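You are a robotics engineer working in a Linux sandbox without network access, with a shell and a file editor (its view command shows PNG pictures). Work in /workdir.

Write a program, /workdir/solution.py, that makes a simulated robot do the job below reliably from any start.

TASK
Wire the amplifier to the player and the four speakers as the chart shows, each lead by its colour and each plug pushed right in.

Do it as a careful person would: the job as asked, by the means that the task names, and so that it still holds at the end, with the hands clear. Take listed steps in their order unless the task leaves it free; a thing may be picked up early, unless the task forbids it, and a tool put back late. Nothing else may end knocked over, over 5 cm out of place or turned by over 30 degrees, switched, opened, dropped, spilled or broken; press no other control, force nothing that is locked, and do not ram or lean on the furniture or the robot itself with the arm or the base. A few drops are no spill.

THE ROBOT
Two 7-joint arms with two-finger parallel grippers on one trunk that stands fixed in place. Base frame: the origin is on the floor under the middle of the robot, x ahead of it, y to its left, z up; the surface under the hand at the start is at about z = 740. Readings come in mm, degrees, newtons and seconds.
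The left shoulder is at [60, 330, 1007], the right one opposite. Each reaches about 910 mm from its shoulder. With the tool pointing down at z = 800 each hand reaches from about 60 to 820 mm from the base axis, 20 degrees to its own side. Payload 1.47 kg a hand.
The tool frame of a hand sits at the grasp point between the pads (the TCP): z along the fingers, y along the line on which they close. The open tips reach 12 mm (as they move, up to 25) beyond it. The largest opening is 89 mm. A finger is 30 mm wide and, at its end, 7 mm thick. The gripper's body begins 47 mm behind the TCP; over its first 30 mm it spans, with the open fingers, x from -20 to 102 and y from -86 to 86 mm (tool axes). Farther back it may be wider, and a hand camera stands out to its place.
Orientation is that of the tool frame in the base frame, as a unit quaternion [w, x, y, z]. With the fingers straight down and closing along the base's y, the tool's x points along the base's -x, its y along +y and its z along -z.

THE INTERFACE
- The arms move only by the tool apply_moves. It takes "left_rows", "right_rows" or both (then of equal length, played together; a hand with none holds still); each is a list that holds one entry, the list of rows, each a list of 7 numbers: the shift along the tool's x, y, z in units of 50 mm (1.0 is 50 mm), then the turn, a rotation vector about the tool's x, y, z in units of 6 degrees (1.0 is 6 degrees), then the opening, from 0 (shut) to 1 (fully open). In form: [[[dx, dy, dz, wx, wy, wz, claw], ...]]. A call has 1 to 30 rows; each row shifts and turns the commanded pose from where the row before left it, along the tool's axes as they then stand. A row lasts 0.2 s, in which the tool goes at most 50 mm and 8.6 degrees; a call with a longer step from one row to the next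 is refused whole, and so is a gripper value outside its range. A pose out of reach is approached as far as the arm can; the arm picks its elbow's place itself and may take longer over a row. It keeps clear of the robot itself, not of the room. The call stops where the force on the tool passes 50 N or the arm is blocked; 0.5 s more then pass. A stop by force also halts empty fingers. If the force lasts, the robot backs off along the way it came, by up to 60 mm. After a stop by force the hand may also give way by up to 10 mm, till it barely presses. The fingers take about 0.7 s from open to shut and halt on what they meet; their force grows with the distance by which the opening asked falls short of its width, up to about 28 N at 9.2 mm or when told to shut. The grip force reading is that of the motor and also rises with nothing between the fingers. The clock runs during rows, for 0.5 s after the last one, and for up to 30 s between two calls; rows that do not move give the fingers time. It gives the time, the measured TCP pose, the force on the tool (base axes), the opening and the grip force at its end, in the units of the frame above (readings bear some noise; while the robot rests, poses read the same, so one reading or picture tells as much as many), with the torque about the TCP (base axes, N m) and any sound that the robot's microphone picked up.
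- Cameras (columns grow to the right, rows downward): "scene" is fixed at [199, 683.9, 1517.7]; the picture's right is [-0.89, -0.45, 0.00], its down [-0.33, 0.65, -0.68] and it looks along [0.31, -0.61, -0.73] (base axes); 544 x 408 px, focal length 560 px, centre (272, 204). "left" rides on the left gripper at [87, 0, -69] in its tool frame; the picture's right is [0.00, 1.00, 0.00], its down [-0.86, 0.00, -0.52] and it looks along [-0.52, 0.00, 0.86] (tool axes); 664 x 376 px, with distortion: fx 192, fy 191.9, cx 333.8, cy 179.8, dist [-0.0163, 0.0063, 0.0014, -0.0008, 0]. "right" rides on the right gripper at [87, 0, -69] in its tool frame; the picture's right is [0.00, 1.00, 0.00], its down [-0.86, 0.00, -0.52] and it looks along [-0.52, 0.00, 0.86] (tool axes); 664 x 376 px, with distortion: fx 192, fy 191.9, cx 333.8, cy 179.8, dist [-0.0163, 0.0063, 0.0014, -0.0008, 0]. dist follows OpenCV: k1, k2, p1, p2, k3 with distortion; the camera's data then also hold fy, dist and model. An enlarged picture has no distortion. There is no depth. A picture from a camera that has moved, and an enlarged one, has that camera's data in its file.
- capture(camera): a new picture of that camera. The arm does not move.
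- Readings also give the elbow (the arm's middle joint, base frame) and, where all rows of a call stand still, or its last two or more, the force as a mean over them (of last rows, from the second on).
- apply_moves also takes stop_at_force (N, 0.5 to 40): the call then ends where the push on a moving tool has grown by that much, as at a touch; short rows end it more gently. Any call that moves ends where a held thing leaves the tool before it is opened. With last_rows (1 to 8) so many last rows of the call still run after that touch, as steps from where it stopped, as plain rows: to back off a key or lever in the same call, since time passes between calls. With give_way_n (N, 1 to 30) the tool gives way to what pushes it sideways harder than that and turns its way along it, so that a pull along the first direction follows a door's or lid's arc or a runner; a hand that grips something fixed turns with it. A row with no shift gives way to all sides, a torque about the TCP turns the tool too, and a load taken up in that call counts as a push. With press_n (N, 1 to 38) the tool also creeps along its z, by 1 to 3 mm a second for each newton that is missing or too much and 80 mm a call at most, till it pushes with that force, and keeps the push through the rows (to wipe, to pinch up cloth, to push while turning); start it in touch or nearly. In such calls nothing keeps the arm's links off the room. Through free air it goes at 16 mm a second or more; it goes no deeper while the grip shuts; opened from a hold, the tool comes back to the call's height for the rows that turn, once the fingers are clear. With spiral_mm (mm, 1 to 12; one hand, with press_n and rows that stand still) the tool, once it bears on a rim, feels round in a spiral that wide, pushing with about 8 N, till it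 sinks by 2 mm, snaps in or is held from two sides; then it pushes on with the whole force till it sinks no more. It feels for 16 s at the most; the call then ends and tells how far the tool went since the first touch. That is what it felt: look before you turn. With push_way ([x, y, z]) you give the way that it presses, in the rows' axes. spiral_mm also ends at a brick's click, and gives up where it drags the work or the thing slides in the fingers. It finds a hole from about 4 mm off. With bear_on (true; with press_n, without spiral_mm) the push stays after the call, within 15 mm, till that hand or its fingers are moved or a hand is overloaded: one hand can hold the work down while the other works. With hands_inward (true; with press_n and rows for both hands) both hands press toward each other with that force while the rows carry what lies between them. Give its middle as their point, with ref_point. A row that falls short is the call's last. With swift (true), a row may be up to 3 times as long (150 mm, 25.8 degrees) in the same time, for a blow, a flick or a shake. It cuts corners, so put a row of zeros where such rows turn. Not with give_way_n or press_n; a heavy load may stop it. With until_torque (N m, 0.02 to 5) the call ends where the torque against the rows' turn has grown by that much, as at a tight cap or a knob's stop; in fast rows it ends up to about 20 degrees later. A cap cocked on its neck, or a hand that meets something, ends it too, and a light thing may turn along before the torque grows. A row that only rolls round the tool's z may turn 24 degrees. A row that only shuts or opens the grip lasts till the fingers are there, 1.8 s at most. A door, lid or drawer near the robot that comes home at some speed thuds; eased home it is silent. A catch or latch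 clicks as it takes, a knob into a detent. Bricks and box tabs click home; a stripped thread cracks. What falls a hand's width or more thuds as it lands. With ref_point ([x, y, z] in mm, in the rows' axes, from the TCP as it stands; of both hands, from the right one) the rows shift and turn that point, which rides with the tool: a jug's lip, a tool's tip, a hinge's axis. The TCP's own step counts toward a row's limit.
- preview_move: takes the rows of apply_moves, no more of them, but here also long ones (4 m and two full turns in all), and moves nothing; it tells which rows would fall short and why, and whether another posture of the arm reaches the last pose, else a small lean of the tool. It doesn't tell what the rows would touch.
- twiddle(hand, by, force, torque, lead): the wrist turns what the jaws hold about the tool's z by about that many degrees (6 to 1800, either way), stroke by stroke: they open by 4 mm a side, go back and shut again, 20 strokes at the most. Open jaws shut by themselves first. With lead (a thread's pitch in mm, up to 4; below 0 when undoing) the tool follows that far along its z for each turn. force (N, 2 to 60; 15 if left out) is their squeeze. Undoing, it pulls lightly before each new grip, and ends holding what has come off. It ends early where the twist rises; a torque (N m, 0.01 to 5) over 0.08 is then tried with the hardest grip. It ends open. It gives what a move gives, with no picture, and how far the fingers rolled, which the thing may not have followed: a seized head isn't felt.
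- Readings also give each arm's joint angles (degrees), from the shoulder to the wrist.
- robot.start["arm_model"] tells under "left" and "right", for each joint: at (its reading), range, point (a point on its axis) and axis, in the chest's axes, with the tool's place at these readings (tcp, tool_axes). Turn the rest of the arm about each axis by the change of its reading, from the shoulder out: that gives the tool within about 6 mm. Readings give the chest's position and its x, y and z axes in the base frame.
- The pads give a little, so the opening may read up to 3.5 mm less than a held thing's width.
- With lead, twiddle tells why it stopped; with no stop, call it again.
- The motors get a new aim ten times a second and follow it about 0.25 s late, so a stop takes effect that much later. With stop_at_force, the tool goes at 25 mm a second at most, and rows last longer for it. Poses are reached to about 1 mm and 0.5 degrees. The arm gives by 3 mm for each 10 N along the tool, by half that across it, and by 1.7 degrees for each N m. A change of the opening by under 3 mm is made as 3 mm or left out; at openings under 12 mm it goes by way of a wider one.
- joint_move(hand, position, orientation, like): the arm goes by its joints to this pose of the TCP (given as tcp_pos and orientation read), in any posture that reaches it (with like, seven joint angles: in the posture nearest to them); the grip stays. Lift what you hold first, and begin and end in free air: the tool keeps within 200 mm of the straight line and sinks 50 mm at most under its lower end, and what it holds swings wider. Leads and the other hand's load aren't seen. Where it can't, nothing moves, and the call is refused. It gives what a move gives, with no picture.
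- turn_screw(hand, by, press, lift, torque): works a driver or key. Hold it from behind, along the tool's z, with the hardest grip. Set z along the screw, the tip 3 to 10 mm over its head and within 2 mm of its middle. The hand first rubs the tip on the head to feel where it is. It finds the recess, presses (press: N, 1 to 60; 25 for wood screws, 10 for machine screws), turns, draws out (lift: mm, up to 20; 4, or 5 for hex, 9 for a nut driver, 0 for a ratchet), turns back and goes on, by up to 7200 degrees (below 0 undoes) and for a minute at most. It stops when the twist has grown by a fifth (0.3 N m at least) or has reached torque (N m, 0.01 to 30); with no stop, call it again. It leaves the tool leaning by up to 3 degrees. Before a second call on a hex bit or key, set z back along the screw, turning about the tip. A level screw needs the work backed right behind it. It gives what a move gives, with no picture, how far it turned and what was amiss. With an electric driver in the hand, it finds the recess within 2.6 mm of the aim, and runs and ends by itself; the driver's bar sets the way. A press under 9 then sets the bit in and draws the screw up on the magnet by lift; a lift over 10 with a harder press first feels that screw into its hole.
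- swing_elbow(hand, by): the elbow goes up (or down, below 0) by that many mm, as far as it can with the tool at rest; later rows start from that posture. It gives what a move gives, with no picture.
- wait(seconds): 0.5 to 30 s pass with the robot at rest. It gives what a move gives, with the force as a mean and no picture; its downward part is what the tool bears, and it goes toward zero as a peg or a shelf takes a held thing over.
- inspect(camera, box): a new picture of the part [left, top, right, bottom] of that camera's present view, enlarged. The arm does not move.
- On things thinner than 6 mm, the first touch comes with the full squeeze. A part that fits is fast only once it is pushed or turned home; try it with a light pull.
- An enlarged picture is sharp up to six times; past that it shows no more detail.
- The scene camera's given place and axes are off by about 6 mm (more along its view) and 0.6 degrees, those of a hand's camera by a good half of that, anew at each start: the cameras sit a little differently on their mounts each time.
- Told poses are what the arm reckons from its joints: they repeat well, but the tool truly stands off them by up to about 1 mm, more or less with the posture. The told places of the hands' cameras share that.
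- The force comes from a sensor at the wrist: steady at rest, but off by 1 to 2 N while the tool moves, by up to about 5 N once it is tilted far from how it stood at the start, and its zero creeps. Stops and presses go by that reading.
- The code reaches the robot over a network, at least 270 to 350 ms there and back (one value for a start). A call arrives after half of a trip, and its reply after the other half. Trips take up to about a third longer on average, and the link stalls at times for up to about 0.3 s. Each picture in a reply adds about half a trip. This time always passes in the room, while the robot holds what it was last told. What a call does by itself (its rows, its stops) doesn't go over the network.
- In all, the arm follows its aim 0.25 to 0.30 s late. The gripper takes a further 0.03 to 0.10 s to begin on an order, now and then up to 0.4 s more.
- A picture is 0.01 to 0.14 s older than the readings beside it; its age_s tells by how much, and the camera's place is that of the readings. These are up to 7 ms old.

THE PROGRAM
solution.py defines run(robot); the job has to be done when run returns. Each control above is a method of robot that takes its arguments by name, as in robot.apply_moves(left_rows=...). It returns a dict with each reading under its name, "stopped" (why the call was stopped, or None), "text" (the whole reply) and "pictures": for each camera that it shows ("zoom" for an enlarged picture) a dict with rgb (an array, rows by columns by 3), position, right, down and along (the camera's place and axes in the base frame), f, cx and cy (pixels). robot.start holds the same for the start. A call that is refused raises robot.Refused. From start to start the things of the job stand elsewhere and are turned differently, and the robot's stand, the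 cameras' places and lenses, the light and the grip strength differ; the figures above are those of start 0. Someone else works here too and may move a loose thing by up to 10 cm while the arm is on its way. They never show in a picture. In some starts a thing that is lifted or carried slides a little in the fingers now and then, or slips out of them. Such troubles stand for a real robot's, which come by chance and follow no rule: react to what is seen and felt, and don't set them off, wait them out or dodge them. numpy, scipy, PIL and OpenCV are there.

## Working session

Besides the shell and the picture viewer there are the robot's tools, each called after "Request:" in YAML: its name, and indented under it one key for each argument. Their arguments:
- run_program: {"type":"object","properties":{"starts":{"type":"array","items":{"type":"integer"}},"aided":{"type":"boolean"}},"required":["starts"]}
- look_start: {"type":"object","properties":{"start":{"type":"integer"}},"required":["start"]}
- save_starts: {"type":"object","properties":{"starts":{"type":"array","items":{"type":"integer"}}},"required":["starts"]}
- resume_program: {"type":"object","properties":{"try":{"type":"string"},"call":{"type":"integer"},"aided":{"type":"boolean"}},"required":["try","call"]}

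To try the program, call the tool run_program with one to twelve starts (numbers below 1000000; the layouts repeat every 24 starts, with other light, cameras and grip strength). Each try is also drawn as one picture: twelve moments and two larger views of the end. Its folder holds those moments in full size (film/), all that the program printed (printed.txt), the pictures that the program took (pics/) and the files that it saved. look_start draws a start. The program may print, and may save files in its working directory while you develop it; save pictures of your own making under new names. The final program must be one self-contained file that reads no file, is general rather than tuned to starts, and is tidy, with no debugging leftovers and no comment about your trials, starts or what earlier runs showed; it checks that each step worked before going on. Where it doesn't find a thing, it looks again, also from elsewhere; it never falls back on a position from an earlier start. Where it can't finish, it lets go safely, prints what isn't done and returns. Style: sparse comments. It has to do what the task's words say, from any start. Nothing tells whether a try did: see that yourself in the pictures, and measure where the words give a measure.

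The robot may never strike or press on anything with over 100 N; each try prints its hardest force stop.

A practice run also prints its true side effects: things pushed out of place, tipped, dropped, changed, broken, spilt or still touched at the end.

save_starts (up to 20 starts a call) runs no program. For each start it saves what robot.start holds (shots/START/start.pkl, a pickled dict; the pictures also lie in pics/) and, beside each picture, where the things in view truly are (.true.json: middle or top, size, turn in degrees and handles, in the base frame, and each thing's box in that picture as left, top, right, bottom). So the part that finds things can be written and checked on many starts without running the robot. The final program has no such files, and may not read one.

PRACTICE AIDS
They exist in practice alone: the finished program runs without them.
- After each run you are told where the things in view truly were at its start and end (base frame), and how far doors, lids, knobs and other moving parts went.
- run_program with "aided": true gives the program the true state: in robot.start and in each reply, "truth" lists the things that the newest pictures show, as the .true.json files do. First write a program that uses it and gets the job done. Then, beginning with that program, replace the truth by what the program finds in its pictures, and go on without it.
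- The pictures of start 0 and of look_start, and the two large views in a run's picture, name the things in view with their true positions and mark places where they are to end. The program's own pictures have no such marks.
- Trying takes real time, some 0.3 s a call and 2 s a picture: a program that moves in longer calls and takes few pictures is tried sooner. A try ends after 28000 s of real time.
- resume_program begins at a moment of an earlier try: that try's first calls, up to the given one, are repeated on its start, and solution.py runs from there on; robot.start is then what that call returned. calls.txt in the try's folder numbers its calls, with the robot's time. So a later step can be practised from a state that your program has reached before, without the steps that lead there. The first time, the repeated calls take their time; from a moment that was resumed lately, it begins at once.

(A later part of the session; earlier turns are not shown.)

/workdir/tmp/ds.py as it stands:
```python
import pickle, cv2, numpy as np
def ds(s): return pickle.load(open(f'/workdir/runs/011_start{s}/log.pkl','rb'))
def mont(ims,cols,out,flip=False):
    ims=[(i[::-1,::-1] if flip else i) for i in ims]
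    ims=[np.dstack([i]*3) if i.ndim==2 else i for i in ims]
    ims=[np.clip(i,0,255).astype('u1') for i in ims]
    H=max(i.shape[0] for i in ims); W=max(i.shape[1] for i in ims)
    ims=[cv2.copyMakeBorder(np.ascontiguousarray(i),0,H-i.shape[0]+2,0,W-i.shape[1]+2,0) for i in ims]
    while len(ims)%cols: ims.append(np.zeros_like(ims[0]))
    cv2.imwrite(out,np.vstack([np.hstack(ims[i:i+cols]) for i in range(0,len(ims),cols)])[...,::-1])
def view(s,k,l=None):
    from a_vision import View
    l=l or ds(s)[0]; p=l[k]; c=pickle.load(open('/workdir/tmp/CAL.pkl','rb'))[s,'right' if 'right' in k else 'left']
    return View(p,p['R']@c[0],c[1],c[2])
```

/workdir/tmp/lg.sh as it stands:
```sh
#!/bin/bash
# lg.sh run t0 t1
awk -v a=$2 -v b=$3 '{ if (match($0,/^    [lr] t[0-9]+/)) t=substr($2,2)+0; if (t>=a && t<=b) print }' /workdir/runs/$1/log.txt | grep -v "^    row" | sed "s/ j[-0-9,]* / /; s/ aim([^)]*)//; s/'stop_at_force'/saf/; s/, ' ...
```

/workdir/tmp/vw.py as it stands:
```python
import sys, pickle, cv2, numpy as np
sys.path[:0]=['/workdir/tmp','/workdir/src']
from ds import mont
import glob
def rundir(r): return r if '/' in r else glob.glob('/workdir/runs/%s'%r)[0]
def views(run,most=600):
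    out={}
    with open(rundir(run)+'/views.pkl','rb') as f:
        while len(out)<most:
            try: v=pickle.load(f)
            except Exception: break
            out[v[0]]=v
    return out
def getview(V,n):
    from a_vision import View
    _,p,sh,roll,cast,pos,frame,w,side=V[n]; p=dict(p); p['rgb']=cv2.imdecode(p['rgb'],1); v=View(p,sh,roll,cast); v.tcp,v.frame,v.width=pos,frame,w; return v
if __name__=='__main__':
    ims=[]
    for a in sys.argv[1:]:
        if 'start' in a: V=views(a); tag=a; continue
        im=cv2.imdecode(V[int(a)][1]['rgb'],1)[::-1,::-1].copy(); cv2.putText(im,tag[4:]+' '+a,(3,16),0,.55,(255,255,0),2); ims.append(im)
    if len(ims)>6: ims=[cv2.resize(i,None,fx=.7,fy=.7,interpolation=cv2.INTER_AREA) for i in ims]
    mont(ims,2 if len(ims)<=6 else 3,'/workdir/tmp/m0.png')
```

```bash
cd /workdir && python tmp/sm.py '027_start108' -f | cut -c1-200 | head -70
```

```text
== 027_start108
   cal0.22 cal0.62 cal0.40 push:AMP push:FL push:PLA push:RR
  [136] blue S v9 ((420.7,340.4,745.0),-87.6,-3.5,0.78) g0.08 l (271.4,0,12,0,18) (direct) z0.00 h20.8/12.2 s-0.40 d10.3 d15.1 R(T,0.00)
  [194] blue S v17 ((379.9,337.9,744.7),-57.8,-2.38,0.77) g0.07 l (301.5,0,12,0,23) (direct) z0.00 h20.5/11.0 s-1.20 d10.0 d15.1 R(T,0.00)
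  [244] red S v25 ((458.7,138.3,747.4),95.2,-4.6,0.77) g8.2 l (96.2,-14,12,0,18) (direct) z6.97 TUG3.7/205.0 pull(0.12,(237.6,-74.9,742.0)) !!a finger landed on something(v27) R(F,None) R(F,None)
  [306] red S v37 ((459.0,138.8,745.7),95.8,-1.42,0.73) g8.2 l (95.9,-14,12,0,18) (direct) z6.97 TUG3.6/195.0 pull(-0.13,(245.6,-68.5,742.0)) !!a finger landed on something(v39) R(F,None) R(F,None)
  [360] red S v49 ((458.9,138.6,746.5),95.6,-3.3,0.73) g8.2 l (95.7,-14,12,0,18) (direct) z6.97 TUG3.7/195.0 pull(-0.13,(245.4,-68.6,742.0)) !!a finger landed on something(v51) R(F,None) R(F,None)
  [412] red S v61 ((458.8,138.7,746.8),95.3,-4.1,0.74) g8.2 l (95.7,-14,12,0,18) (direct) z6.97 TUG3.7/195.0 pull(-0.10,(245.2,-68.2,742.0)) !!a finger landed on something(v63) R(F,None) R(F,None)
  [465] red S v73 ((458.9,138.9,746.2),95.6,-1.48,0.73) g8.2 l (96.2,-14,12,0,18) (direct) z6.97 TUG3.7/195.0 pull(-0.12,(245.6,-68.4,742.0)) !!a finger landed on something(v75) R(F,None) R(F,None)
  [516] red S v85 ((458.9,138.8,746.6),95.9,-2.18,0.74) g8.2 l (96.5,-14,12,0,18) (direct) z6.97 TUG3.7/195.0 pull(-0.13,(245.7,-68.3,742.0)) !!a finger landed on something(v87) R(F,None) R(F,None)
  [566] red S v97 ((458.8,138.8,746.7),95.4,-2.95,0.74) g8.2 l (95.7,-14,12,0,18) (direct) z6.97 TUG3.8/195.0 pull(-0.13,(245.2,-68.3,742.0)) !!a finger landed on something(v99) R(F,None) R(F,None)
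  [615] red S v109 ((459.0,139.0,746.3),95.7,-3.9,0.74) g8.2 l (96.0,-14,12,0,18) (direct) z6.97 !!a finger landed on something(v109) R(F,None) R(F,None)
  [660] red S v119 ((459.0,138.7,746.5),95.5,-3.0,0.74) g9.1 l (96.1,-14,12,0,18) (direct) z6.97 !!a finger landed on something(v119) R(F,None) R(F,None)
  [704] red S TUG3.6/195.0 pull(-0.09,(245.7,-73.7,742.0)) !!a finger landed on something(v128) R(F,None) R(F,None)
  [742] red S v138 ((459.0,139.0,746.2),95.1,-3.3,0.72) g9.6 l (96.1,-14,3,0,18) () z6.97 !!a finger landed on something(v138) R(F,None) R(F,None)
  [785] red S v148 ((423.3,134.8,746.3),95.5,-4.1,0.76) g1.61 l (96.3,0,-8,0,18) () z0.00 h20.8/12.2 LAY0.52
  [830] red S v154 ((398.3,173.9,746.1),26.0,-4.0,0.77) g1.78 l (27.2,0,29,0,23) () z0.00 h21.4/6.8 LAY0.52
  [875] red S v160 ((418.1,217.8,748.0),3.5,-8.8,0.78) g1.80 l (3.6,0,12,0,23) (direct) z0.00 h20.8/11.0 s-1.80 d0.93 SPIRAL6.6 d6.8 d15.6 R(T,0.00)
  [940] yellow S v168 ((277.3,204.7,745.4),83.1,-4.0,0.70) g0.05 l (81.8,0,12,0,23) (direct) z0.00 h19.9/12.2 s-2.60 d8.8 d14.0 R(T,0.80)
  [1006] yellow S v176 ((230.2,163.4,744.8),103.5,-0.81,0.72) g1.00 l (103.3,0,12,0,23) (direct) z1.00 h20.4/11.0 s-2.80 d7.9 d12.0 d16.4 R(T,0.00)
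  [1067] white S v184 ((355.1,226.3,745.7),-81.3,-4.8,0.66) g1.67 l (276.5,0,-16,0,23) (covered) z0.00 h20.3/12.2 LAY3.4
  [1111] white S v190 ((385.7,211.9,746.3),-79.5,-4.5,0.70) g1.83 l (279.3,0,-8,0,23) (covered) z0.00 h21.4/12.2 LAY1.25
  [1171] white S v196 ((336.2,133.2,744.3),-63.5,-0.10,0.74) g1.91 l (295.0,0,12,0,23) (direct,crowded) z0.85 h22.2/11.0 LAY1.07
  [1226] white S v202 ((241.0,170.4,749.1),-41.2,9.4,0.67) g0.18 l (-41.2,0,12,0,23) (direct) z0.18 <out of reach> !!the left hand was held up(v202) R(F,None) R(F,None)
  [1262] white S v212 ((240.9,170.5,749.0),-41.1,8.2,0.68) g1.08 l (-41.1,0,12,0,23) (direct) z0.18 <out of reach> !!the left hand was held up(v212) R(F,None) R(F,None)
  [1299] white S TUG0.44/40.0 pull(-0.62,(248.1,56.9,742.0)) !!a finger landed on something(v221) R(F,None) R(F,None)
  [1337] white S v231 ((241.1,170.3,748.2),-40.5,3.1,0.78) g1.98 l (-41.0,0,12,0,23) (direct) z0.18 h22.7/11.0 s5.6 LAY1.00 !!the plug has shifted in the fingers(v232) R(F,None) R(F,None)
  [1417] white SSSSSSS v248 ((256.8,90.6,744.5),-30.9,3.7,0.75) g1.80 l (-30.7,0,12,0,23) (direct) z0.00 h20.8/11.8 s-1.80 d8.1 d9.8 d15.2 R(T,0.00)
  [1499] white SSS v258 ((177.4,192.0,729.0),-145.2,-18.6,0.47) g0.00 r (-145.2,0,12,0,23) (direct) z0.00 !!a finger landed on something(v258) R(F,None)
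  [1558] white SSSSSS v272 ((184.7,273.6,741.5),-175.2,-20.0,0.43) g1.13 r (-175.2,0,12,0,23) (direct) z0.00 <out of reach> !!the right hand was held up(v272) R(F,None)
  [1613] white SSSSSSS TUG0.17/20.0 pull(-0.87,(262.5,171.4,742.0)) <out of reach> !!the left hand was held up(v286) R(F,None)
  [1661] white SSSSSS <out of reach> !!the left hand was held up(v298) R(F,None)
  [1708] white SSSSSS <out of reach> !!the left hand was held up(v310) R(F,None)
  [1754] white SSSSSSS TUG0.17/20.0 pull(-0.86,(263.8,167.1,742.0)) <out of reach> !!the left hand was held up(v324) R(F,None)
  [1802] green S v333 ((282.8,329.5,745.6),-87.6,-0.74,0.67) g0.00 l (273.0,0,12,0,23) (direct) z0.00 h20.8/12.2 s-0.80 d10.4 d15.1 R(T,-0.40)
  [1872] green S v341 ((266.4,352.3,744.0),-114.6,-2.16,0.66) g0.00 l (245.7,0,12,0,23) (direct) z0.00 h21.0/11.0 s-1.60 d7.5 d7.9 d16.6 R(T,-0.20)
  [1933] purple S v349 ((428.3,165.3,742.1),47.6,4.9,0.38) g6.8 l (52.4,0,-8,0,18) (crowded) z5.16 TUG0.67/55.0 pull(-0.60,(388.4,2.07,742.0))
  [2000] purple S v357 ((448.1,145.9,748.6),37.2,-17.3,0.78) g2.76 l (37.2,-9,3,0,18) () z0.58 !!the left hand was held up(v357) R(F,None) R(F,None)
  [2058] purple S v367 ((448.6,146.6,748.4),36.9,-16.8,0.77) g3.1 l (36.9,-9,3,0,18) () z0.00 !!the left hand was held up(v367) R(F,None) R(F,None)
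  [2109] purple S TUG0.58/65.0 pull(-0.56,(283.2,99.9,742.0)) !!the purple cable is not where it was(v376) R(F,None) R(F,None)
  [2151] purple S v386 ((448.4,146.4,749.1),38.1,-15.9,0.78) g4.2 l (38.1,-9,3,0,18) () z0.20 !!the left hand was held up(v386) R(F,None) R(F,None)
  [2205] purple S v396 ((315.4,199.3,745.5),101.3,-2.05,0.77) g0.00 l (101.8,0,12,0,23) (direct) z0.00 h20.2/11.0 s-2.20 d9.6 d13.8 R(T,0.00)
  [2261] purple SSSSSSS v410 ((452.8,136.7,749.6),-131.5,17.3,0.28) g5.8 l (228.5,0,-30,5.5,18) () z3.67 TUGinf/None !!no free stretch of the purple cable shows(v411) R(F,None)
  [2331] purple SSSSSSS v426 ((451.9,136.0,750.8),-131.3,20.9,0.29) g5.9 l (228.7,0,-30,5.5,18) () z3.77 TUGinf/None !!no free stretch of the purple cable shows(v427) R(F,None)
  [2399] purple SSSSSSS v442 ((451.8,135.9,750.2),-129.0,7.8,0.27) g5.6 l (231.0,0,-30,5.5,18) () z3.53 !!the left hand was held up(v442) R(F,None)
  [2476] purple S v451 ((465.8,145.1,747.4),36.7,-11.1,0.54) g7.6 r (36.7,0,16,0,23) (direct,crowded) z6.45 TUG1.29/155.0 pull(1.36,(344.8,-55.6,742.0)) <CAUGHT(344.8,-55.6,853.2)(0.80,2.40,0.10)>
  [2548] purple S v459 ((456.6,77.9,745.6),27.5,0.13,0.81) g0.83 r (27.5,-9,12,0,18) (direct) z0.00 h21.1/11.8 s-2.20 d8.5 d13.6 R(T,0.20)..........
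  [2663] red S v479 ((423.5,136.0,746.2),-56.1,-3.1,0.74) g2.24 l (302.1,0,39,-5.5,18) (covered) z0.37 h19.7/5.3 LAY1.42
  [2726] red S v485 ((338.2,120.0,745.9),-84.3,-4.1,0.81) g0.00 r (-85.8,0,12,0,23) (direct) z0.00 h20.5/11.0 s-2.40 d12.9 d14.6 R(T,0.40)
  [2812] white S v494 ((280.3,225.0,745.7),138.4,-3.0,0.95) g0.00 l (138.3,0,12,0,23) (direct) z0.00 h21.7/11.8 s-1.20 d9.1 d14.7 R(T,0.00)............ END [2919] 12
   attempts 48 lay 7
```

```bash
cd /workdir && python tmp/vw.py 027_start110 122 123 132 138 163 295 && cp tmp/m0.png tmp/m1.png && python tmp/vw.py 027_start108 23 25 26 27 202 258; ls runs/027_start110 runs/027_start110/film
```

```text
runs/027_start110:
calls.txt
film
film.png
log.txt
pics
printed.txt
solution.py
views.pkl

runs/027_start110/film:
00_0s.png
01_78s.png
02_134s.png
03_272s.png
04_522s.png
05_809s.png
06_1000s.png
07_1373s.png
08_1882s.png
09_2438s.png
10_2704s.png
11_3136s.png
```

View /workdir/tmp/m1.png

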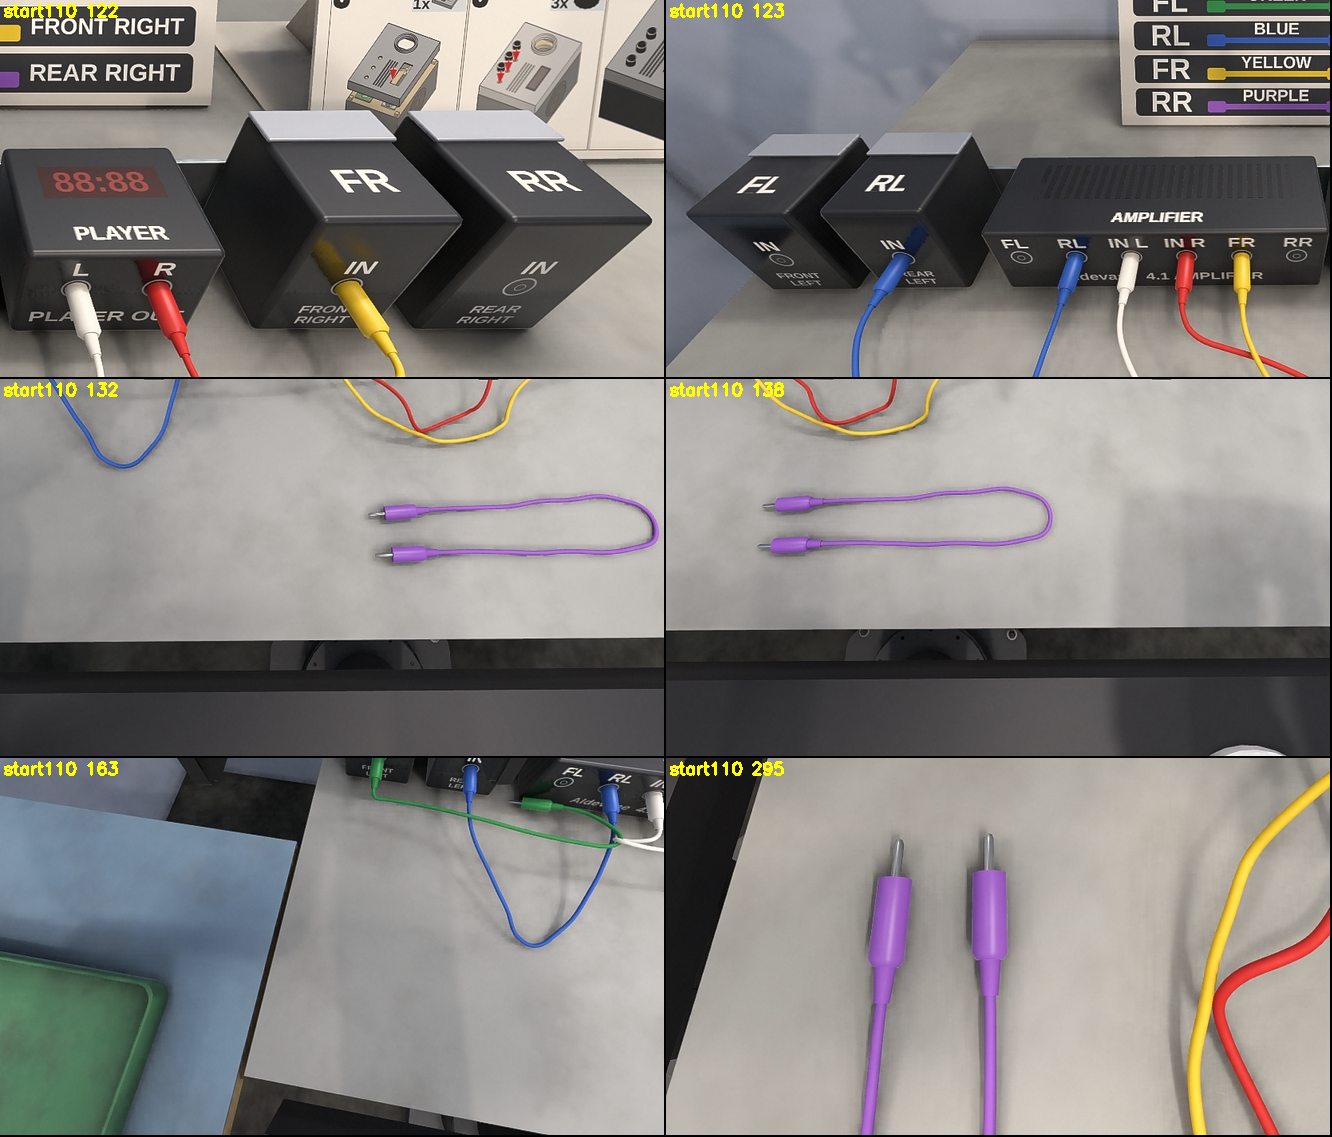

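View /workdir/tmp/m0.png

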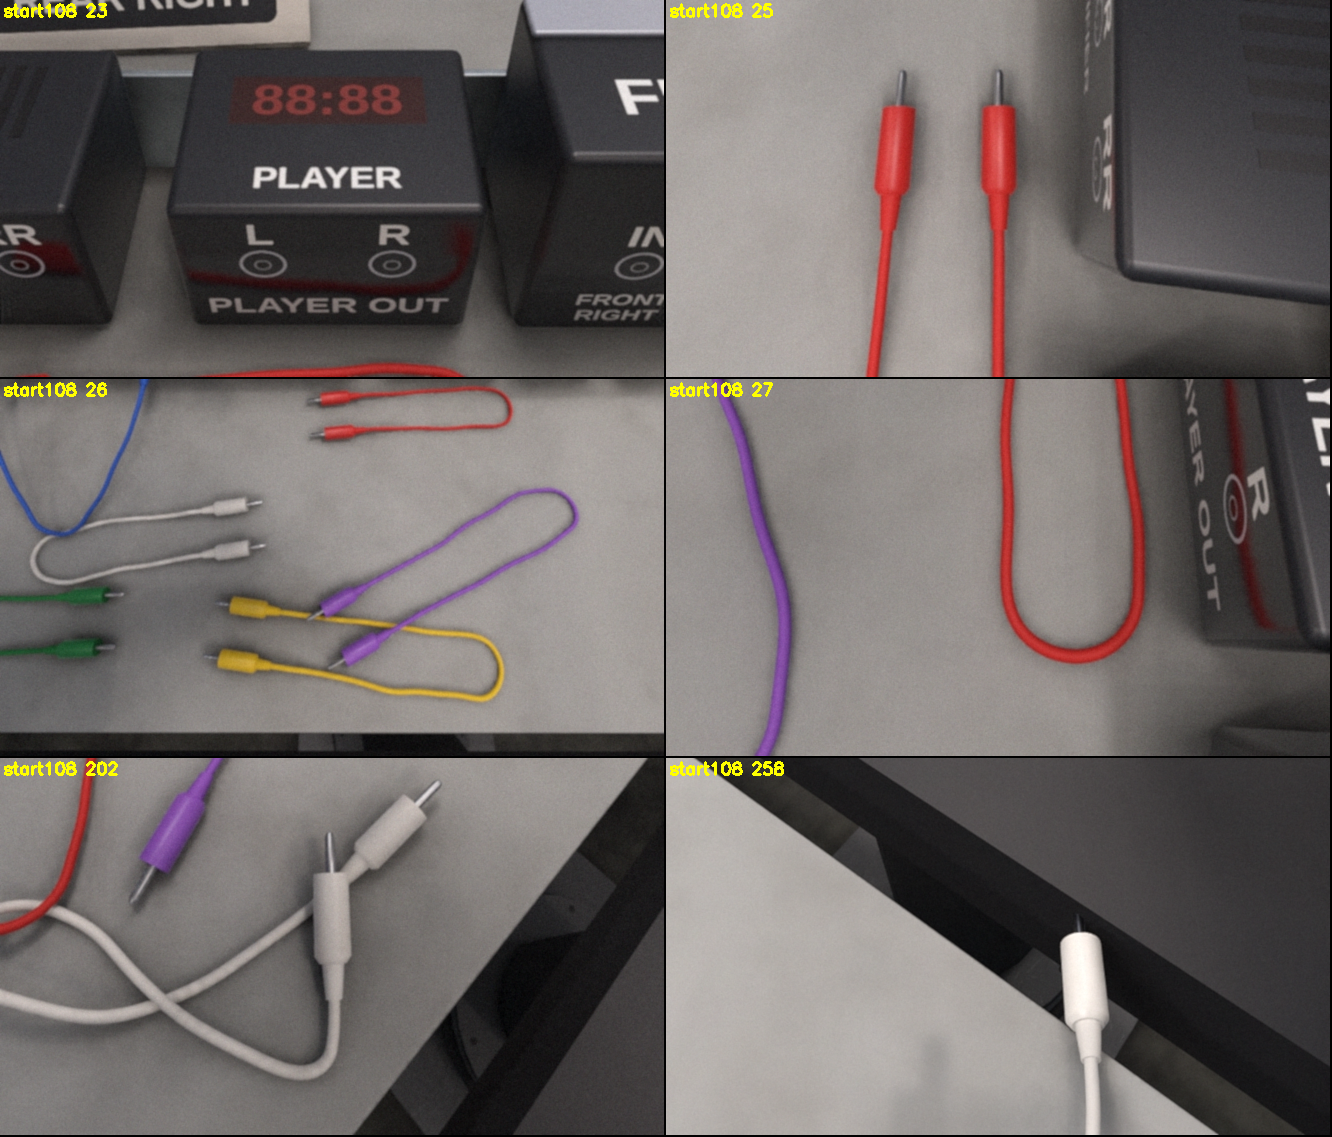

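```bash
cd /workdir && tmp/lg.sh 027_start110 1184 1275 200 | head -60
```

```text
    r t1184 n5 yaw0/-10/0 at(365.0,90.5,960.2) F(0.30,-0.30,0.10) T(0.06,0.01,0.02) w88.8  
    view 124
[1184] search green (((227.0,85.0),-180.0,1.03),((230.0,59.0),-180.0,1.02))
    r t1189 n13 yaw-18/0/0 at(370.6,-480.4,1037.3) F(0.50,-0.30,0.00) T(0.04,0.06,0.01) w88.8  
    l t1191 n3 yaw6/15/0 at(438.7,425.6,969.9) F(-0.30,-0.40,0.40) T(0.06,-0.03,-0.02) w88.8  
    view 125
[1191] locate FL (484.2,425.5,0.04) 0.95
[1191] grip 0.00 left (180.0,0,12,0,23) (direct) z0.00
    l t1194 n3 yaw6/0/0 at(419.7,425.9,970.0) F(-0.10,-0.60,0.30) T(0.09,-0.01,-0.01) w88.8  
    l t1198 n0 yaw180/-0/-0 at(359.7,144.2,970.2) F(-0.30,-0.20,0.60) T(0.05,-0.05,-0.01) w88.8 JM 
    l t1200 n4 yaw180/0/0 at(209.6,143.6,878.6) F(-0.30,-0.40,0.50) T(0.07,-0.05,-0.02) w29.7  
    view 126
    l t1202 n2 yaw180/0/0 at(220.2,58.7,878.1) F(0.00,0.00,0.40) T(0.01,0.00,-0.01) w29.7  
    view 127
[1202] measure green (230.0,59.0,746.0) (229.0,58.0,746.0) ((230.8,58.5,745.8),-178.0,1.32,0.75)
[1202] grip 0.08 left (182.2,0,12,0,18) (direct) z0.00
    l t1206 n2 yaw180/0/0 at(219.9,59.7,950.6) F(-0.10,-0.30,0.30) T(0.06,-0.01,-0.02) w29.7  
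    l t1209 n0 yaw182/-0/-0 at(359.9,59.1,970.4) F(-0.20,-0.40,0.50) T(0.07,-0.03,-0.02) w29.7 JM 
    l t1210 n4 yaw182/0/0 at(242.4,59.0,878.5) F(-0.20,-0.30,0.90) T(0.06,-0.01,-0.01) w17.7  
    l t1215 n18 yaw182/0/0 at(242.5,57.8,787.7) F(0.00,-0.40,0.90) T(0.08,0.00,0.00) w17.7 {saf: 5} 
    l t1217 n8 yaw182/0/0 at(242.3,58.3,766.6) F(0.30,-1.10,2.60) T(0.08,-0.01,-0.01) w17.7 {saf: 4} 
    l t1219 n1 yaw182/0/0 at(242.2,58.7,766.4) F(-0.20,-0.40,0.40) T(0.07,-0.02,-0.01) w11.1  
[1218] held (-11.2,-0.00,20.5) 11.1
    l t1222 n14 yaw182/0/0 at(242.4,59.4,834.9) F(-0.40,0.00,0.50) T(0.02,-0.06,-0.02) w11.1 {saf: 3.5} 
    l t1229 n82 yaw360/0/0 at(308.4,193.4,834.6) F(-0.10,-0.60,0.50) T(0.08,-0.02,-0.02) w11.1 {saf: 3.5} 
    l t1236 n82 yaw360/0/0 at(375.0,327.7,834.7) F(0.20,-2.30,0.30) T(0.07,-0.05,-0.01) w11.1 {saf: 3.5} 
    l t1242 n82 yaw360/0/0 at(423.1,426.4,834.1) F(-0.10,-2.60,0.30) T(0.03,-0.06,0.02) w11.1 {saf: 3.5} 
    l t1244 n7 yaw360/0/0 at(432.1,424.9,805.1) F(0.00,-1.30,0.60) T(0.04,0.00,0.00) w11.1 {saf: 3.5} 
    view 128
[1244] sight (-0.28,-0.85,0.00) 0.56 slip 0.40 0.78
    l t1246 n2 yaw360/0/0 at(440.7,424.9,805.0) F(-0.30,-1.50,0.50) T(0.07,-0.03,0.01) w11.1  
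    l t1249 n10 yaw360/0/0 at(453.6,424.9,804.9) F(-5.9,-2.60,3.3) T(0.06,-0.04,-0.04) w11.1 {'press_n': 10} 
[1248] depth 8.1
    l t1252 n9 yaw360/-0/-0 at(460.4,424.8,805.5) F(-18.1,-0.90,0.30) T(0.07,0.40,-0.01) w11.1 {'press_n': 20, 'give_way_n': 1.5, 'ref_point': [-11.22306626679566, -0.0, 20.490420261131806]} ['heard: 
[1251] depth 14.5 -1.61
    l t1254 n6 yaw361/-2/-0 at(459.3,423.5,805.0) F(-3.1,-0.90,-1.80) T(0.04,0.12,-0.01) w11.1 {'press_n': 1, 'give_way_n': 1} 
    l t1255 n1 yaw360/1/0 at(460.1,423.8,806.3) F(-0.30,-0.40,0.60) T(0.07,-0.05,-0.02) w24.0  
    l t1259 n15 yaw360/1/0 at(460.7,423.5,879.7) F(-0.10,-0.40,0.50) T(0.08,-0.01,-0.02) w24.0 {saf: 2.5} 
    l t1261 n1 yaw360/1/0 at(460.7,423.6,879.5) F(-0.10,-0.70,0.60) T(0.11,-0.02,-0.02) w88.8  
    view 129
[1260] gap green 0.00 0.43 1.00 ring (1.18,-0.19,0.00) 0.48
[1260] RESULT green (FL,0.00) True 0.00
    l t1263 n2 yaw360/0/0 at(419.5,423.7,949.8) F(0.00,-0.50,0.60) T(0.08,-0.01,-0.02) w88.8  
    l t1268 n0 yaw-0/-0/-0 at(360.2,76.0,970.2) F(-0.40,-0.30,0.70) T(0.05,-0.05,-0.02) w88.8 JM 
    l t1270 n4 yaw0/22/0 at(395.6,75.3,1060.6) F(-0.50,-0.40,0.30) T(0.06,-0.06,0.00) w88.8  
    view 130
    view 131
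    l t1273 n5 yaw0/-10/0 at(308.4,72.4,959.2) F(-0.30,-0.40,0.80) T(0.08,-0.06,-0.02) w88.8  
    view 132
[1273] search green ()
    l t1275 n2 yaw0/-10/0 at(366.3,91.7,960.0) F(0.10,-0.50,0.40) T(0.09,0.00,-0.02) w88.8  
    view 133
[1275] search green ()
```

```bash
cd /workdir && awk '{ if (match($0,/^    [lr] t[0-9]+/)) t=substr($2,2)+0; if ((t>=1226 && t<=1246)||(t>=1500 && t<=1532)||(t>=1565&&t<=1590)||(t>=1613&&t<=1640)) print }' runs/027_start108/log.txt | grep -v "^    row" | sed "s/ T([^)]*)//; s/'stop_at_force'/saf/" | cut -c1-260
```

```text
    l t1226 n2 aim(366.2,125.5,960.0) yaw0/-10/0 at(365.8,126.2,959.3) F(0.30,-0.20,0.00) w88.9 j-57,62,113,126,-46,92,-105  
    view 199
[1226] search white (((242.2,168.5),-44.0,0.98),((247.2,137.5),-94.0,0.91))
    l t1229 n4 aim(441.7,236.4,970.0) yaw0/15/0 at(442.2,236.9,970.3) F(0.00,-0.30,-0.20) w88.9 j-80,71,121,139,-68,88,-115  
    view 200
[1228] locate AMPLIFIER (487.4,236.2,0.22) 0.94
[1228] grip 0.04 left (-44.0,0,12,0,23) (direct) z0.00
    l t1232 n7 aim(315.6,215.8,878.0) yaw-44/0/0 at(316.0,215.7,877.9) F(0.10,-0.30,-0.30) w30.0 j-81,82,116,155,-63,93,-147  
    view 201
    l t1234 n3 aim(290.4,122.0,878.0) yaw-44/0/0 at(290.7,121.3,877.9) F(-0.20,0.00,0.00) w30.0 j-60,72,113,150,-62,86,-132  
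    view 202
[1233] measure white (242.2,168.5,746.0) (242.2,167.5,746.0) ((241.0,170.4,749.1),-41.2,9.4,0.67)
[1233] grip 0.18 left (-41.2,0,12,0,23) (direct) z0.18
    l t1237 n2 aim(226.8,182.8,878.0) yaw-41/0/0 at(226.6,182.9,877.5) F(-0.10,-0.10,-0.10) w22.8 j-78,83,124,165,-56,91,-131  
    l t1241 n18 aim(226.8,182.8,789.3) yaw-41/9/0 at(226.5,182.2,823.1) F(-0.20,-0.10,0.20) w22.8 j-124,48,156,180,-26,42,-163 {saf: 5} ["left hand out of reach, approached as far as the arm can: row 12 (row 12: the arm would meet the robot's body; short by 4.
!! Setback: the left hand was held up
    l t1244 n11 aim(226.5,182.2,878.0) yaw-41/6/0 at(226.9,182.9,878.0) F(-0.10,-0.30,-0.30) w22.8 j-108,65,145,173,-36,65,-152 {saf: 2.5} 
    l t1245 n1 aim(226.7,182.5,878.0) yaw-41/6/0 at(227.0,182.9,877.9) F(-0.10,-0.20,-0.30) w88.5 j-108,64,145,173,-36,65,-152  
    l t1500 n5 aim(338.0,91.0,960.0) yaw0/-10/0 at(339.4,91.5,958.7) F(0.30,-0.50,0.30) w88.9 j-61,44,113,129,-32,80,-111  
    view 253
[1499] search white (((183.0,155.0),-140.0,0.56))
    l t1502 n3 aim(366.2,185.9,960.0) yaw0/-10/0 at(366.1,186.7,959.8) F(0.30,-0.30,-0.10) w88.9 j-76,53,117,132,-38,87,-119  
    view 254
[1502] search white ()
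    l t1504 n2 aim(300.0,185.9,960.0) yaw0/-10/0 at(300.2,185.4,959.1) F(0.50,-0.20,-0.10) w88.9 j-82,59,126,142,-35,88,-113  
    view 255
[1504] search white (((184.0,162.9),-144.0,0.99))
    l t1507 n5 aim(441.7,24.0,970.0) yaw0/15/0 at(442.0,24.5,969.1) F(0.40,-0.10,0.30) w88.9 j-49,27,101,121,-45,62,-108  
    view 256
[1506] locate PLAYER (486.9,23.5,0.63) 0.91
[1506] grip 0.00 right (-144.0,0,12,0,23) (direct) z0.00
    l t1511 n11 aim(369.9,480.0,1037.1) yaw18/0/0 at(370.5,478.8,1036.3) F(0.00,-0.30,0.20) w88.9 j-114,70,129,125,-50,107,-137  
    r t1516 n19 aim(217.8,82.4,878.0) yaw-144/0/0 at(215.0,81.8,874.2) F(0.80,-0.60,0.00) w30.0 j-69,-2,139,131,2,47,32  
    view 257
    r t1518 n2 aim(215.0,81.8,950.0) yaw-144/0/0 at(215.1,82.1,951.3) F(0.70,0.20,-0.20) w30.0 j-72,6,143,125,-4,60,36  
    r t1519 n0 aim(360.1,-30.4,970.0) yaw-144/-0/-0 at(360.1,-30.4,970.0) F(1.00,-0.20,-0.10) w30.0 j-57,29,112,124,-28,69,32 JM 
    r t1522 n7 aim(175.9,157.0,878.0) yaw-144/0/0 at(175.9,156.2,877.2) F(1.10,0.10,-0.10) w30.0 j18,24,64,117,-27,55,60  
    view 258
[1521] measure white (184.0,162.9,746.0) (180.0,190.9,746.0) ((177.4,192.0,729.0),-145.2,-18.6,0.47)
[1521] grip 0.00 right (-145.2,0,12,0,23) (direct) z0.00
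    r t1524 n1 aim(174.3,189.9,878.0) yaw-145/0/0 at(174.5,189.8,877.1) F(0.90,0.30,0.20) w22.8 j26,30,58,108,-30,59,63  
    r t1529 n18 aim(174.3,189.9,789.2) yaw-145/-15/0 at(173.6,189.5,789.2) F(0.50,0.10,0.00) w22.8 j37,31,45,120,-56,39,86 {saf: 5} 
    r t1531 n8 aim(179.0,193.1,767.9) yaw-145/-15/0 at(177.6,192.6,772.4) F(0.70,-0.20,-0.10) w22.8 j39,34,42,119,-58,38,88 {saf: 4} 
!! Setback: a finger landed on something
    l t1566 n6 aim(366.2,415.9,960.0) yaw8/-10/0 at(366.3,416.1,959.8) F(0.00,-0.70,0.00) w88.9 j-94,88,123,130,-57,119,-127  
    view 267
[1566] search white ()
    l t1571 n11 aim(366.2,-44.1,960.0) yaw0/-10/0 at(366.8,-43.1,960.1) F(0.50,-0.30,-0.10) w88.9 j-20,61,100,104,-50,92,-94  
    view 268
[1570] search white ()
    l t1574 n11 aim(300.0,435.9,960.0) yaw16/-10/0 at(298.8,436.7,960.8) F(0.00,-0.10,-0.40) w88.9 j-104,96,129,138,-53,125,-119  
    view 269
[1574] search white (((185.0,244.9),-160.0,0.84))
    l t1579 n10 aim(441.9,23.5,970.0) yaw0/15/0 at(441.5,23.2,970.2) F(0.00,-0.30,0.70) w88.9 j-36,61,108,118,-71,89,-93  
    view 270
[1578] locate PLAYER (487.1,23.9,0.63) 0.91
[1578] grip 1.03 right (-160.0,0,12,0,23) (direct) z0.00
    l t1583 n11 aim(369.9,480.0,1037.1) yaw18/0/0 at(371.1,479.1,1037.4) F(0.40,-0.50,0.20) w88.9 j-97,87,135,123,-60,124,-126  
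    r t1584 n1 aim(371.0,-481.1,1034.1) yaw-145/0/0 at(370.6,-481.0,1034.2) F(0.70,-0.20,0.00) w88.9 j4,-29,-24,130,-12,77,-49  
    r t1588 n0 aim(360.0,-29.7,970.8) yaw-160/0/0 at(360.0,-29.7,970.8) F(0.90,-0.40,0.20) w88.9 j-56,28,111,124,-28,70,48 JM 
    r t1590 n6 aim(195.3,158.2,878.0) yaw-160/0/0 at(195.2,157.9,877.7) F(0.90,-0.10,-0.10) w30.4 j17,26,63,115,-28,56,74  
    view 271
    l t1613 n5 aim(300.0,244.9,960.0) yaw0/-10/0 at(300.3,244.6,959.6) F(0.20,-0.80,-0.30) w88.9 j-79,81,126,143,-45,106,-107  
    view 278
[1613] search white ()
    l t1616 n2 aim(366.2,185.9,960.0) yaw0/-10/0 at(364.9,186.3,959.6) F(0.00,-0.10,-0.20) w88.5 j-64,72,117,130,-49,101,-107  
    view 279
[1616] search white ()
    l t1619 n2 aim(300.0,185.9,960.0) yaw0/-10/0 at(300.5,185.7,960.0) F(0.50,-0.30,-0.20) w88.9 j-69,75,124,140,-44,100,-101  
    view 280
[1618] search white ()
    l t1622 n6 aim(366.2,415.9,960.0) yaw8/-10/0 at(366.0,416.4,959.6) F(0.10,0.20,-0.10) w88.9 j-94,88,123,130,-57,119,-127  
    view 281
[1622] search white ()
    l t1627 n11 aim(366.2,-44.1,960.0) yaw0/-10/0 at(366.2,-43.2,959.6) F(-0.10,0.00,-0.10) w88.9 j-20,61,100,104,-50,92,-93  
    view 282
[1626] search white ()
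    l t1631 n11 aim(300.0,435.9,960.0) yaw16/-10/0 at(300.7,434.7,960.3) F(0.30,-0.20,-0.10) w88.9 j-104,96,129,138,-53,125,-119  
    view 283
[1631] search white (((185.0,270.9),170.0,0.69))
    l t1636 n12 aim(300.0,-64.1,960.0) yaw0/-10/0 at(299.8,-64.0,960.5) F(0.40,-0.20,0.00) w88.9 j-19,55,100,110,-44,86,-88  
    view 284
[1636] search white ()
    l t1640 n8 aim(366.2,270.9,960.0) yaw0/-10/0 at(366.9,272.0,959.5) F(0.30,0.00,0.00) w88.9 j-78,77,120,133,-50,107,-116  
    view 285
[1640] stretch 0.17 ((227.1,269.7,742.0),2.49,0.00,0.00) 20.0
[1640] pull (-0.87,(262.5,171.4,742.0))
```

```bash
cd /workdir && tmp/lg.sh 027_start108 255 285 200; tmp/lg.sh 027_start108 2005 2035 200;  python tmp/vw.py 027_start108 349 357 376 410 411 451
```

```text
    l t258 n14 yaw96/0/0 at(371.5,147.2,878.2) F(-0.60,0.00,0.20) T(-0.02,-0.06,-0.01) w29.6  
    view 24
    l t260 n3 yaw96/0/0 at(451.7,203.3,878.8) F(-0.20,-0.40,0.10) T(0.03,-0.04,0.00) w29.6  
    view 25
[260] measure red (458.2,136.2,746.0) (458.2,139.2,746.0) ((458.7,138.3,747.4),95.2,-4.6,0.77)
[260] grip 8.2 left (96.2,-14,12,0,18) (direct) z6.97
    l t266 n14 yaw0/-10/0 at(367.0,139.1,959.8) F(0.50,-0.10,-0.90) T(0.02,0.07,-0.01) w88.5  
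    view 26
[265] stretch 3.7 ((428.9,1.46,742.0),92.4,0.00,0.00) 205.0
[265] pull (0.12,(237.6,-74.9,742.0))
    l t270 n14 yaw92/0/0 at(426.1,61.1,877.8) F(-0.10,0.00,0.60) T(-0.01,0.01,0.00) w29.6  
    view 27
[270] cable ((430.9,1.55,742.0),92.4,0.00,0.97)
    l t272 n2 yaw92/0/0 at(419.9,61.0,950.5) F(-0.20,0.10,-0.10) T(-0.05,0.00,0.00) w29.6  
    l t274 n0 yaw92/0/0 at(359.9,30.3,969.8) F(0.10,0.20,0.20) T(-0.04,0.03,0.00) w29.6 JM 
    l t275 n3 yaw92/0/0 at(430.8,1.40,878.2) F(0.10,-0.20,-0.50) T(-0.01,0.03,0.01) w20.5  
    l t280 n19 yaw92/0/0 at(431.7,1.10,787.1) F(-0.20,-0.50,0.20) T(0.06,-0.02,0.01) w20.5 {saf: 5} 
    l t282 n8 yaw92/0/0 at(432.5,0.40,776.9) F(-0.60,0.20,1.20) T(0.02,-0.10,0.04) w20.5 {saf: 4} ["stopped in row 7 (left hand): FORCE
    l t283 n1 yaw93/-0/-0 at(431.8,1.30,777.1) F(-0.20,-0.50,-0.10) T(0.05,-0.02,0.00) w20.5  
!! Setback: a finger landed on something
    r t2009 n20 yaw0/15/0 at(441.5,-175.6,968.8) F(0.90,0.10,0.30) T(0.01,0.13,-0.04) w88.9  
    view 355
[2009] locate RR (486.1,-173.3,0.53) 0.94
[2009] grip 1.04 right (46.0,-9,16,0,18) (direct) z0.00
    r t2013 n9 yaw46/0/0 at(404.0,215.7,877.9) F(0.90,0.00,0.10) T(0.02,0.12,-0.04) w29.6  
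    view 356
    r t2015 n2 yaw46/0/0 at(485.2,179.5,877.5) F(1.50,-0.10,0.10) T(0.03,0.22,-0.04) w29.6  
    view 357
[2015] measure purple (450.2,143.2,746.0) (447.2,145.2,746.0) ((448.1,145.9,748.6),37.2,-17.3,0.78)
[2015] grip 2.76 left (37.2,-9,3,0,18) () z0.58
    r t2021 n16 yaw-18/0/0 at(370.2,-480.3,1039.0) F(1.40,0.00,0.00) T(0.01,0.17,-0.04) w29.6  
    l t2022 n1 yaw342/0/0 at(369.9,480.1,1037.2) F(0.40,0.00,-0.30) T(-0.06,0.06,0.00) w88.9  
    l t2027 n0 yaw37/0/0 at(359.6,156.6,969.6) F(0.30,0.10,-0.10) T(-0.08,0.05,0.00) w88.9 JM 
    l t2028 n3 yaw37/0/0 at(450.9,156.0,877.9) F(0.20,-0.30,-0.50) T(-0.03,0.04,0.00) w17.5  
    l t2032 n18 yaw37/-15/-9 at(450.6,155.9,814.0) F(0.50,-0.60,0.20) T(-0.07,0.11,-0.04) w17.5 {saf: 5} ["stopped in row 16 (left hand): FORCE
!! Setback: the left hand was held up
```

View /workdir/tmp/m0.png

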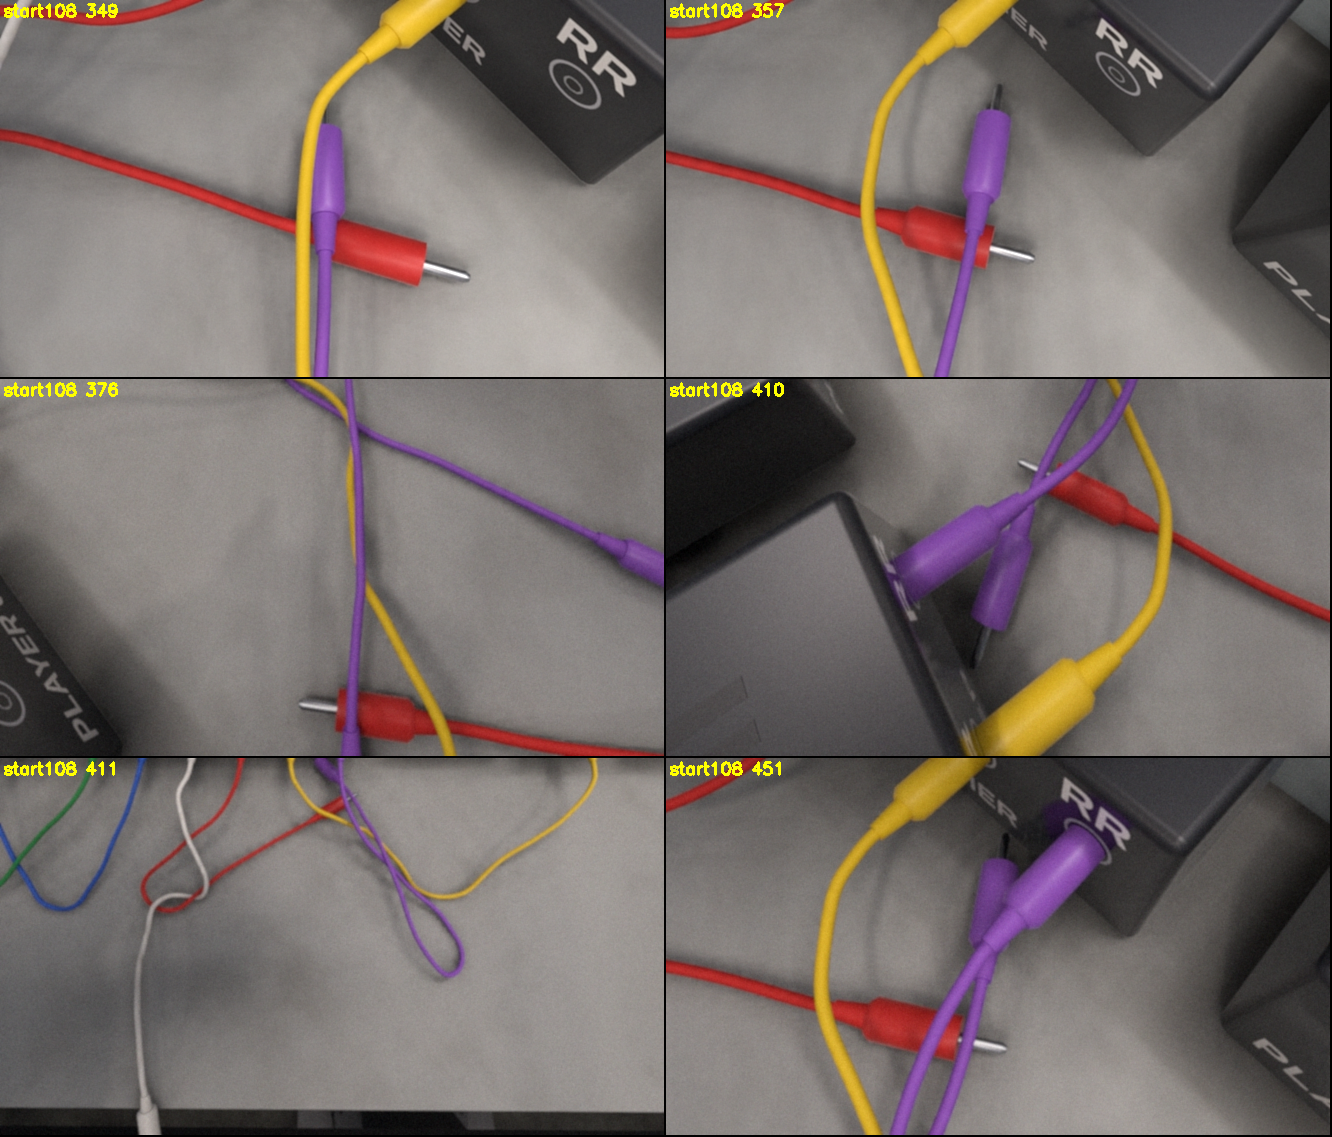

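```bash
cd /workdir && tmp/lg.sh 027_start115 880 965 190; awk '$0 ~ /9[2-6][0-9]\.[0-9]/' runs/027_start115/calls.txt | cut -c1-150 | head -30; cat tmp/r_hook.py
```

```text
    l t880 n5 yaw0/-10/0 at(398.6,-37.2,959.0) F(0.40,0.10,0.10) T(0.03,0.07,0.01) w88.8  
    view 94
[880] search yellow ()
    l t883 n4 yaw0/-10/0 at(466.1,88.5,958.9) F(0.50,-0.20,0.00) T(0.07,0.10,0.00) w88.4  
    view 95
[883] search yellow (((543.0,-151.2),80.0,0.99))
    l t886 n4 yaw0/15/0 at(540.3,137.4,970.0) F(-0.30,-0.20,-1.00) T(0.06,-0.12,0.01) w88.8  
    view 96
[885] locate AMPLIFIER (584.7,137.9,0.47) 0.90
[885] grip 5.6 right (-280.0,-14,-22,0,18) () z2.58
    l t889 n9 yaw18/0/0 at(369.6,479.7,1036.4) F(0.20,-0.10,-0.40) T(0.06,0.04,0.00) w88.4  
    r t893 n12 yaw-280/0/0 at(462.8,-118.1,877.4) F(0.90,0.70,0.30) T(-0.11,0.13,0.00) w29.6  
    view 97
    r t896 n3 yaw-280/0/0 at(554.9,-86.2,878.1) F(0.90,0.90,0.30) T(-0.13,0.13,-0.01) w29.6  
    view 98
[895] measure yellow (543.0,-151.2,746.0) (542.0,-156.2,746.0) ((542.9,-153.5,745.7),81.3,-3.1,0.80)
[895] grip 6.1 right (-277.9,-14,-22,0,18) () z3.12
    r t900 n10 yaw-344/-10/0 at(465.5,-153.9,960.0) F(0.90,0.70,0.30) T(-0.09,0.13,0.01) w88.8  
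    view 99
[900] stretch 0.80 ((452.8,-216.2,742.0),-174.2,0.00,0.00) 100.0
[900] pull (-0.49,(363.1,-112.2,742.0))
    r t903 n2 yaw-344/0/0 at(420.5,-153.2,959.3) F(0.90,0.90,0.60) T(-0.13,0.14,0.00) w88.8  
    r t907 n0 yaw-174/0/-0 at(360.7,-222.4,970.4) F(1.00,0.90,0.50) T(-0.14,0.15,0.00) w88.8 JM 
    r t909 n3 yaw-174/0/0 at(393.2,-222.1,877.1) F(0.80,0.90,0.30) T(-0.13,0.12,0.00) w30.0  
    view 100
[908] cable ((452.4,-212.2,742.0),-174.2,0.00,0.93)
    r t911 n2 yaw-174/0/0 at(452.3,-212.0,878.2) F(0.80,0.90,0.30) T(-0.14,0.11,0.00) w20.0  
    r t916 n19 yaw-174/0/0 at(452.9,-212.2,786.9) F(0.80,0.80,0.50) T(-0.12,0.12,0.01) w20.0 {saf: 5} 
    r t918 n8 yaw-174/0/0 at(452.4,-212.3,765.4) F(1.00,0.80,0.80) T(-0.13,0.14,0.01) w20.0 {saf: 4} 
    r t920 n1 yaw-174/0/0 at(452.3,-212.2,765.4) F(0.80,0.90,0.50) T(-0.12,0.11,0.01) w2.3  
    r t921 n5 yaw-174/0/0 at(451.9,-211.8,790.2) F(0.80,0.80,0.40) T(-0.11,0.11,0.00) w2.3 {saf: 3.5} 
    r t928 n27 yaw-174/0/0 at(363.6,-113.0,790.0) F(1.10,0.70,0.40) T(-0.13,0.11,0.00) w2.3 {saf: 3.5} 
    r t930 n6 yaw-174/0/0 at(363.6,-112.9,767.1) F(0.90,1.00,0.70) T(-0.13,0.13,0.00) w2.3 {saf: 3} 
    r t931 n1 yaw-174/0/0 at(363.5,-112.5,767.4) F(0.80,1.00,0.80) T(-0.14,0.12,0.00) w12.3  
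    r t936 n23 yaw-174/0/0 at(364.1,-112.7,877.9) F(1.50,0.70,0.10) T(-0.13,0.08,0.01) w12.3 {saf: 2.5} 
    r t938 n1 yaw-174/0/0 at(363.7,-112.3,877.6) F(1.00,0.90,0.40) T(-0.12,0.10,0.02) w88.8  
    r t941 n9 yaw-174/0/0 at(369.7,-480.0,1038.2) F(0.90,1.00,0.40) T(-0.16,0.14,-0.02) w88.8  ['heard: thud']
    l t944 n10 yaw0/22/0 at(494.6,74.9,1060.7) F(0.20,0.50,-0.90) T(-0.04,-0.09,-0.02) w88.8  
    view 101
    view 102
    l t948 n10 yaw18/0/0 at(370.3,480.2,1035.6) F(0.40,0.00,-0.40) T(0.03,0.06,0.01) w88.4  
    r t949 n1 yaw-174/0/0 at(369.5,-479.1,1038.0) F(0.70,1.00,0.60) T(-0.14,0.11,0.00) w88.8  
    r t953 n0 yaw0/0/-0 at(360.3,-182.9,969.7) F(1.00,1.00,0.70) T(-0.14,0.15,0.00) w88.8 JM 
    r t955 n4 yaw0/15/0 at(538.9,-183.5,969.9) F(0.80,1.10,0.80) T(-0.16,0.15,-0.04) w88.8  
    view 103
[954] locate FR None 0
    r t959 n8 yaw-18/0/0 at(368.9,-479.6,1035.9) F(0.50,0.80,0.90) T(-0.12,0.08,0.00) w88.8  
    l t961 n5 yaw0/22/0 at(409.8,338.9,1029.5) F(-0.20,0.20,-1.70) T(-0.01,-0.15,-0.02) w88.8  
    view 104
[960] survey AMPLIFIER(586.3,137.8,0.63,0.87) RL(582.9,330.2,0.25,0.95) FL(581.2,425.1,0.62,0.91)
400 921.4 s apply_moves
401 927.7 s apply_moves
402 929.7 s apply_moves
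403 931.0 s apply_moves
404 936.4 s apply_moves
405 938.1 s apply_moves
406 941.0 s apply_moves
407 943.9 s apply_moves
408 944.2 s inspect
409 944.8 s inspect
410 948.0 s apply_moves
411 949.1 s apply_moves
412 953.0 s joint_move
413 954.9 s apply_moves
414 955.3 s inspect
415 958.9 s apply_moves
416 960.7 s apply_moves
417 961.1 s inspect
418 966.3 s apply_moves
419 966.6 s inspect
805 1921.6 s apply_moves
806 1924.0 s apply_moves
807 1924.4 s inspect
808 1928.4 s apply_moves
809 1930.4 s joint_move
810 1932.4 s apply_moves
811 1932.7 s inspect
812 1938.5 s apply_moves
813 1940.5 s apply_moves
814 1940.8 s inspect

class _R:
    def __init__(self, robot):
        self.r = robot
        pics = {k: robot.capture(camera=k)['pictures'][k] for k in ('left', 'right')}
        self.start = dict(robot.wait(seconds=0.5), pictures=pics, arm_model={'left': {'point': [[60.0, 330.0, 0.0]]}, 'right': {'point': [[60.0, -330.0, 0.0]]}})
    def __getattr__(self, k): return getattr(self.r, k)
def run(robot):
    if robot.start['time_s'] < 1: return Job(robot).run()
    global TIME_LIMIT
    TIME_LIMIT = robot.start['time_s'] + 900
    job = Job(_R(robot))
    for hand in job.hands[::-1]: job.use(hand).calibrate()
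    job.survey()
    job.backed_at = {n: d.x for n, d in job.devices.items() if n == 'AMPLIFIER'}
    for c in CHART:
        for e in CHART[c]: job.attempt(job.review, c, e)
    for c in CHART:
        if len(job.open_ends(c)) == 1: job.wire(c)
    for h in job.hands: h.park()
    note("END", len(job.seated), 0)
```

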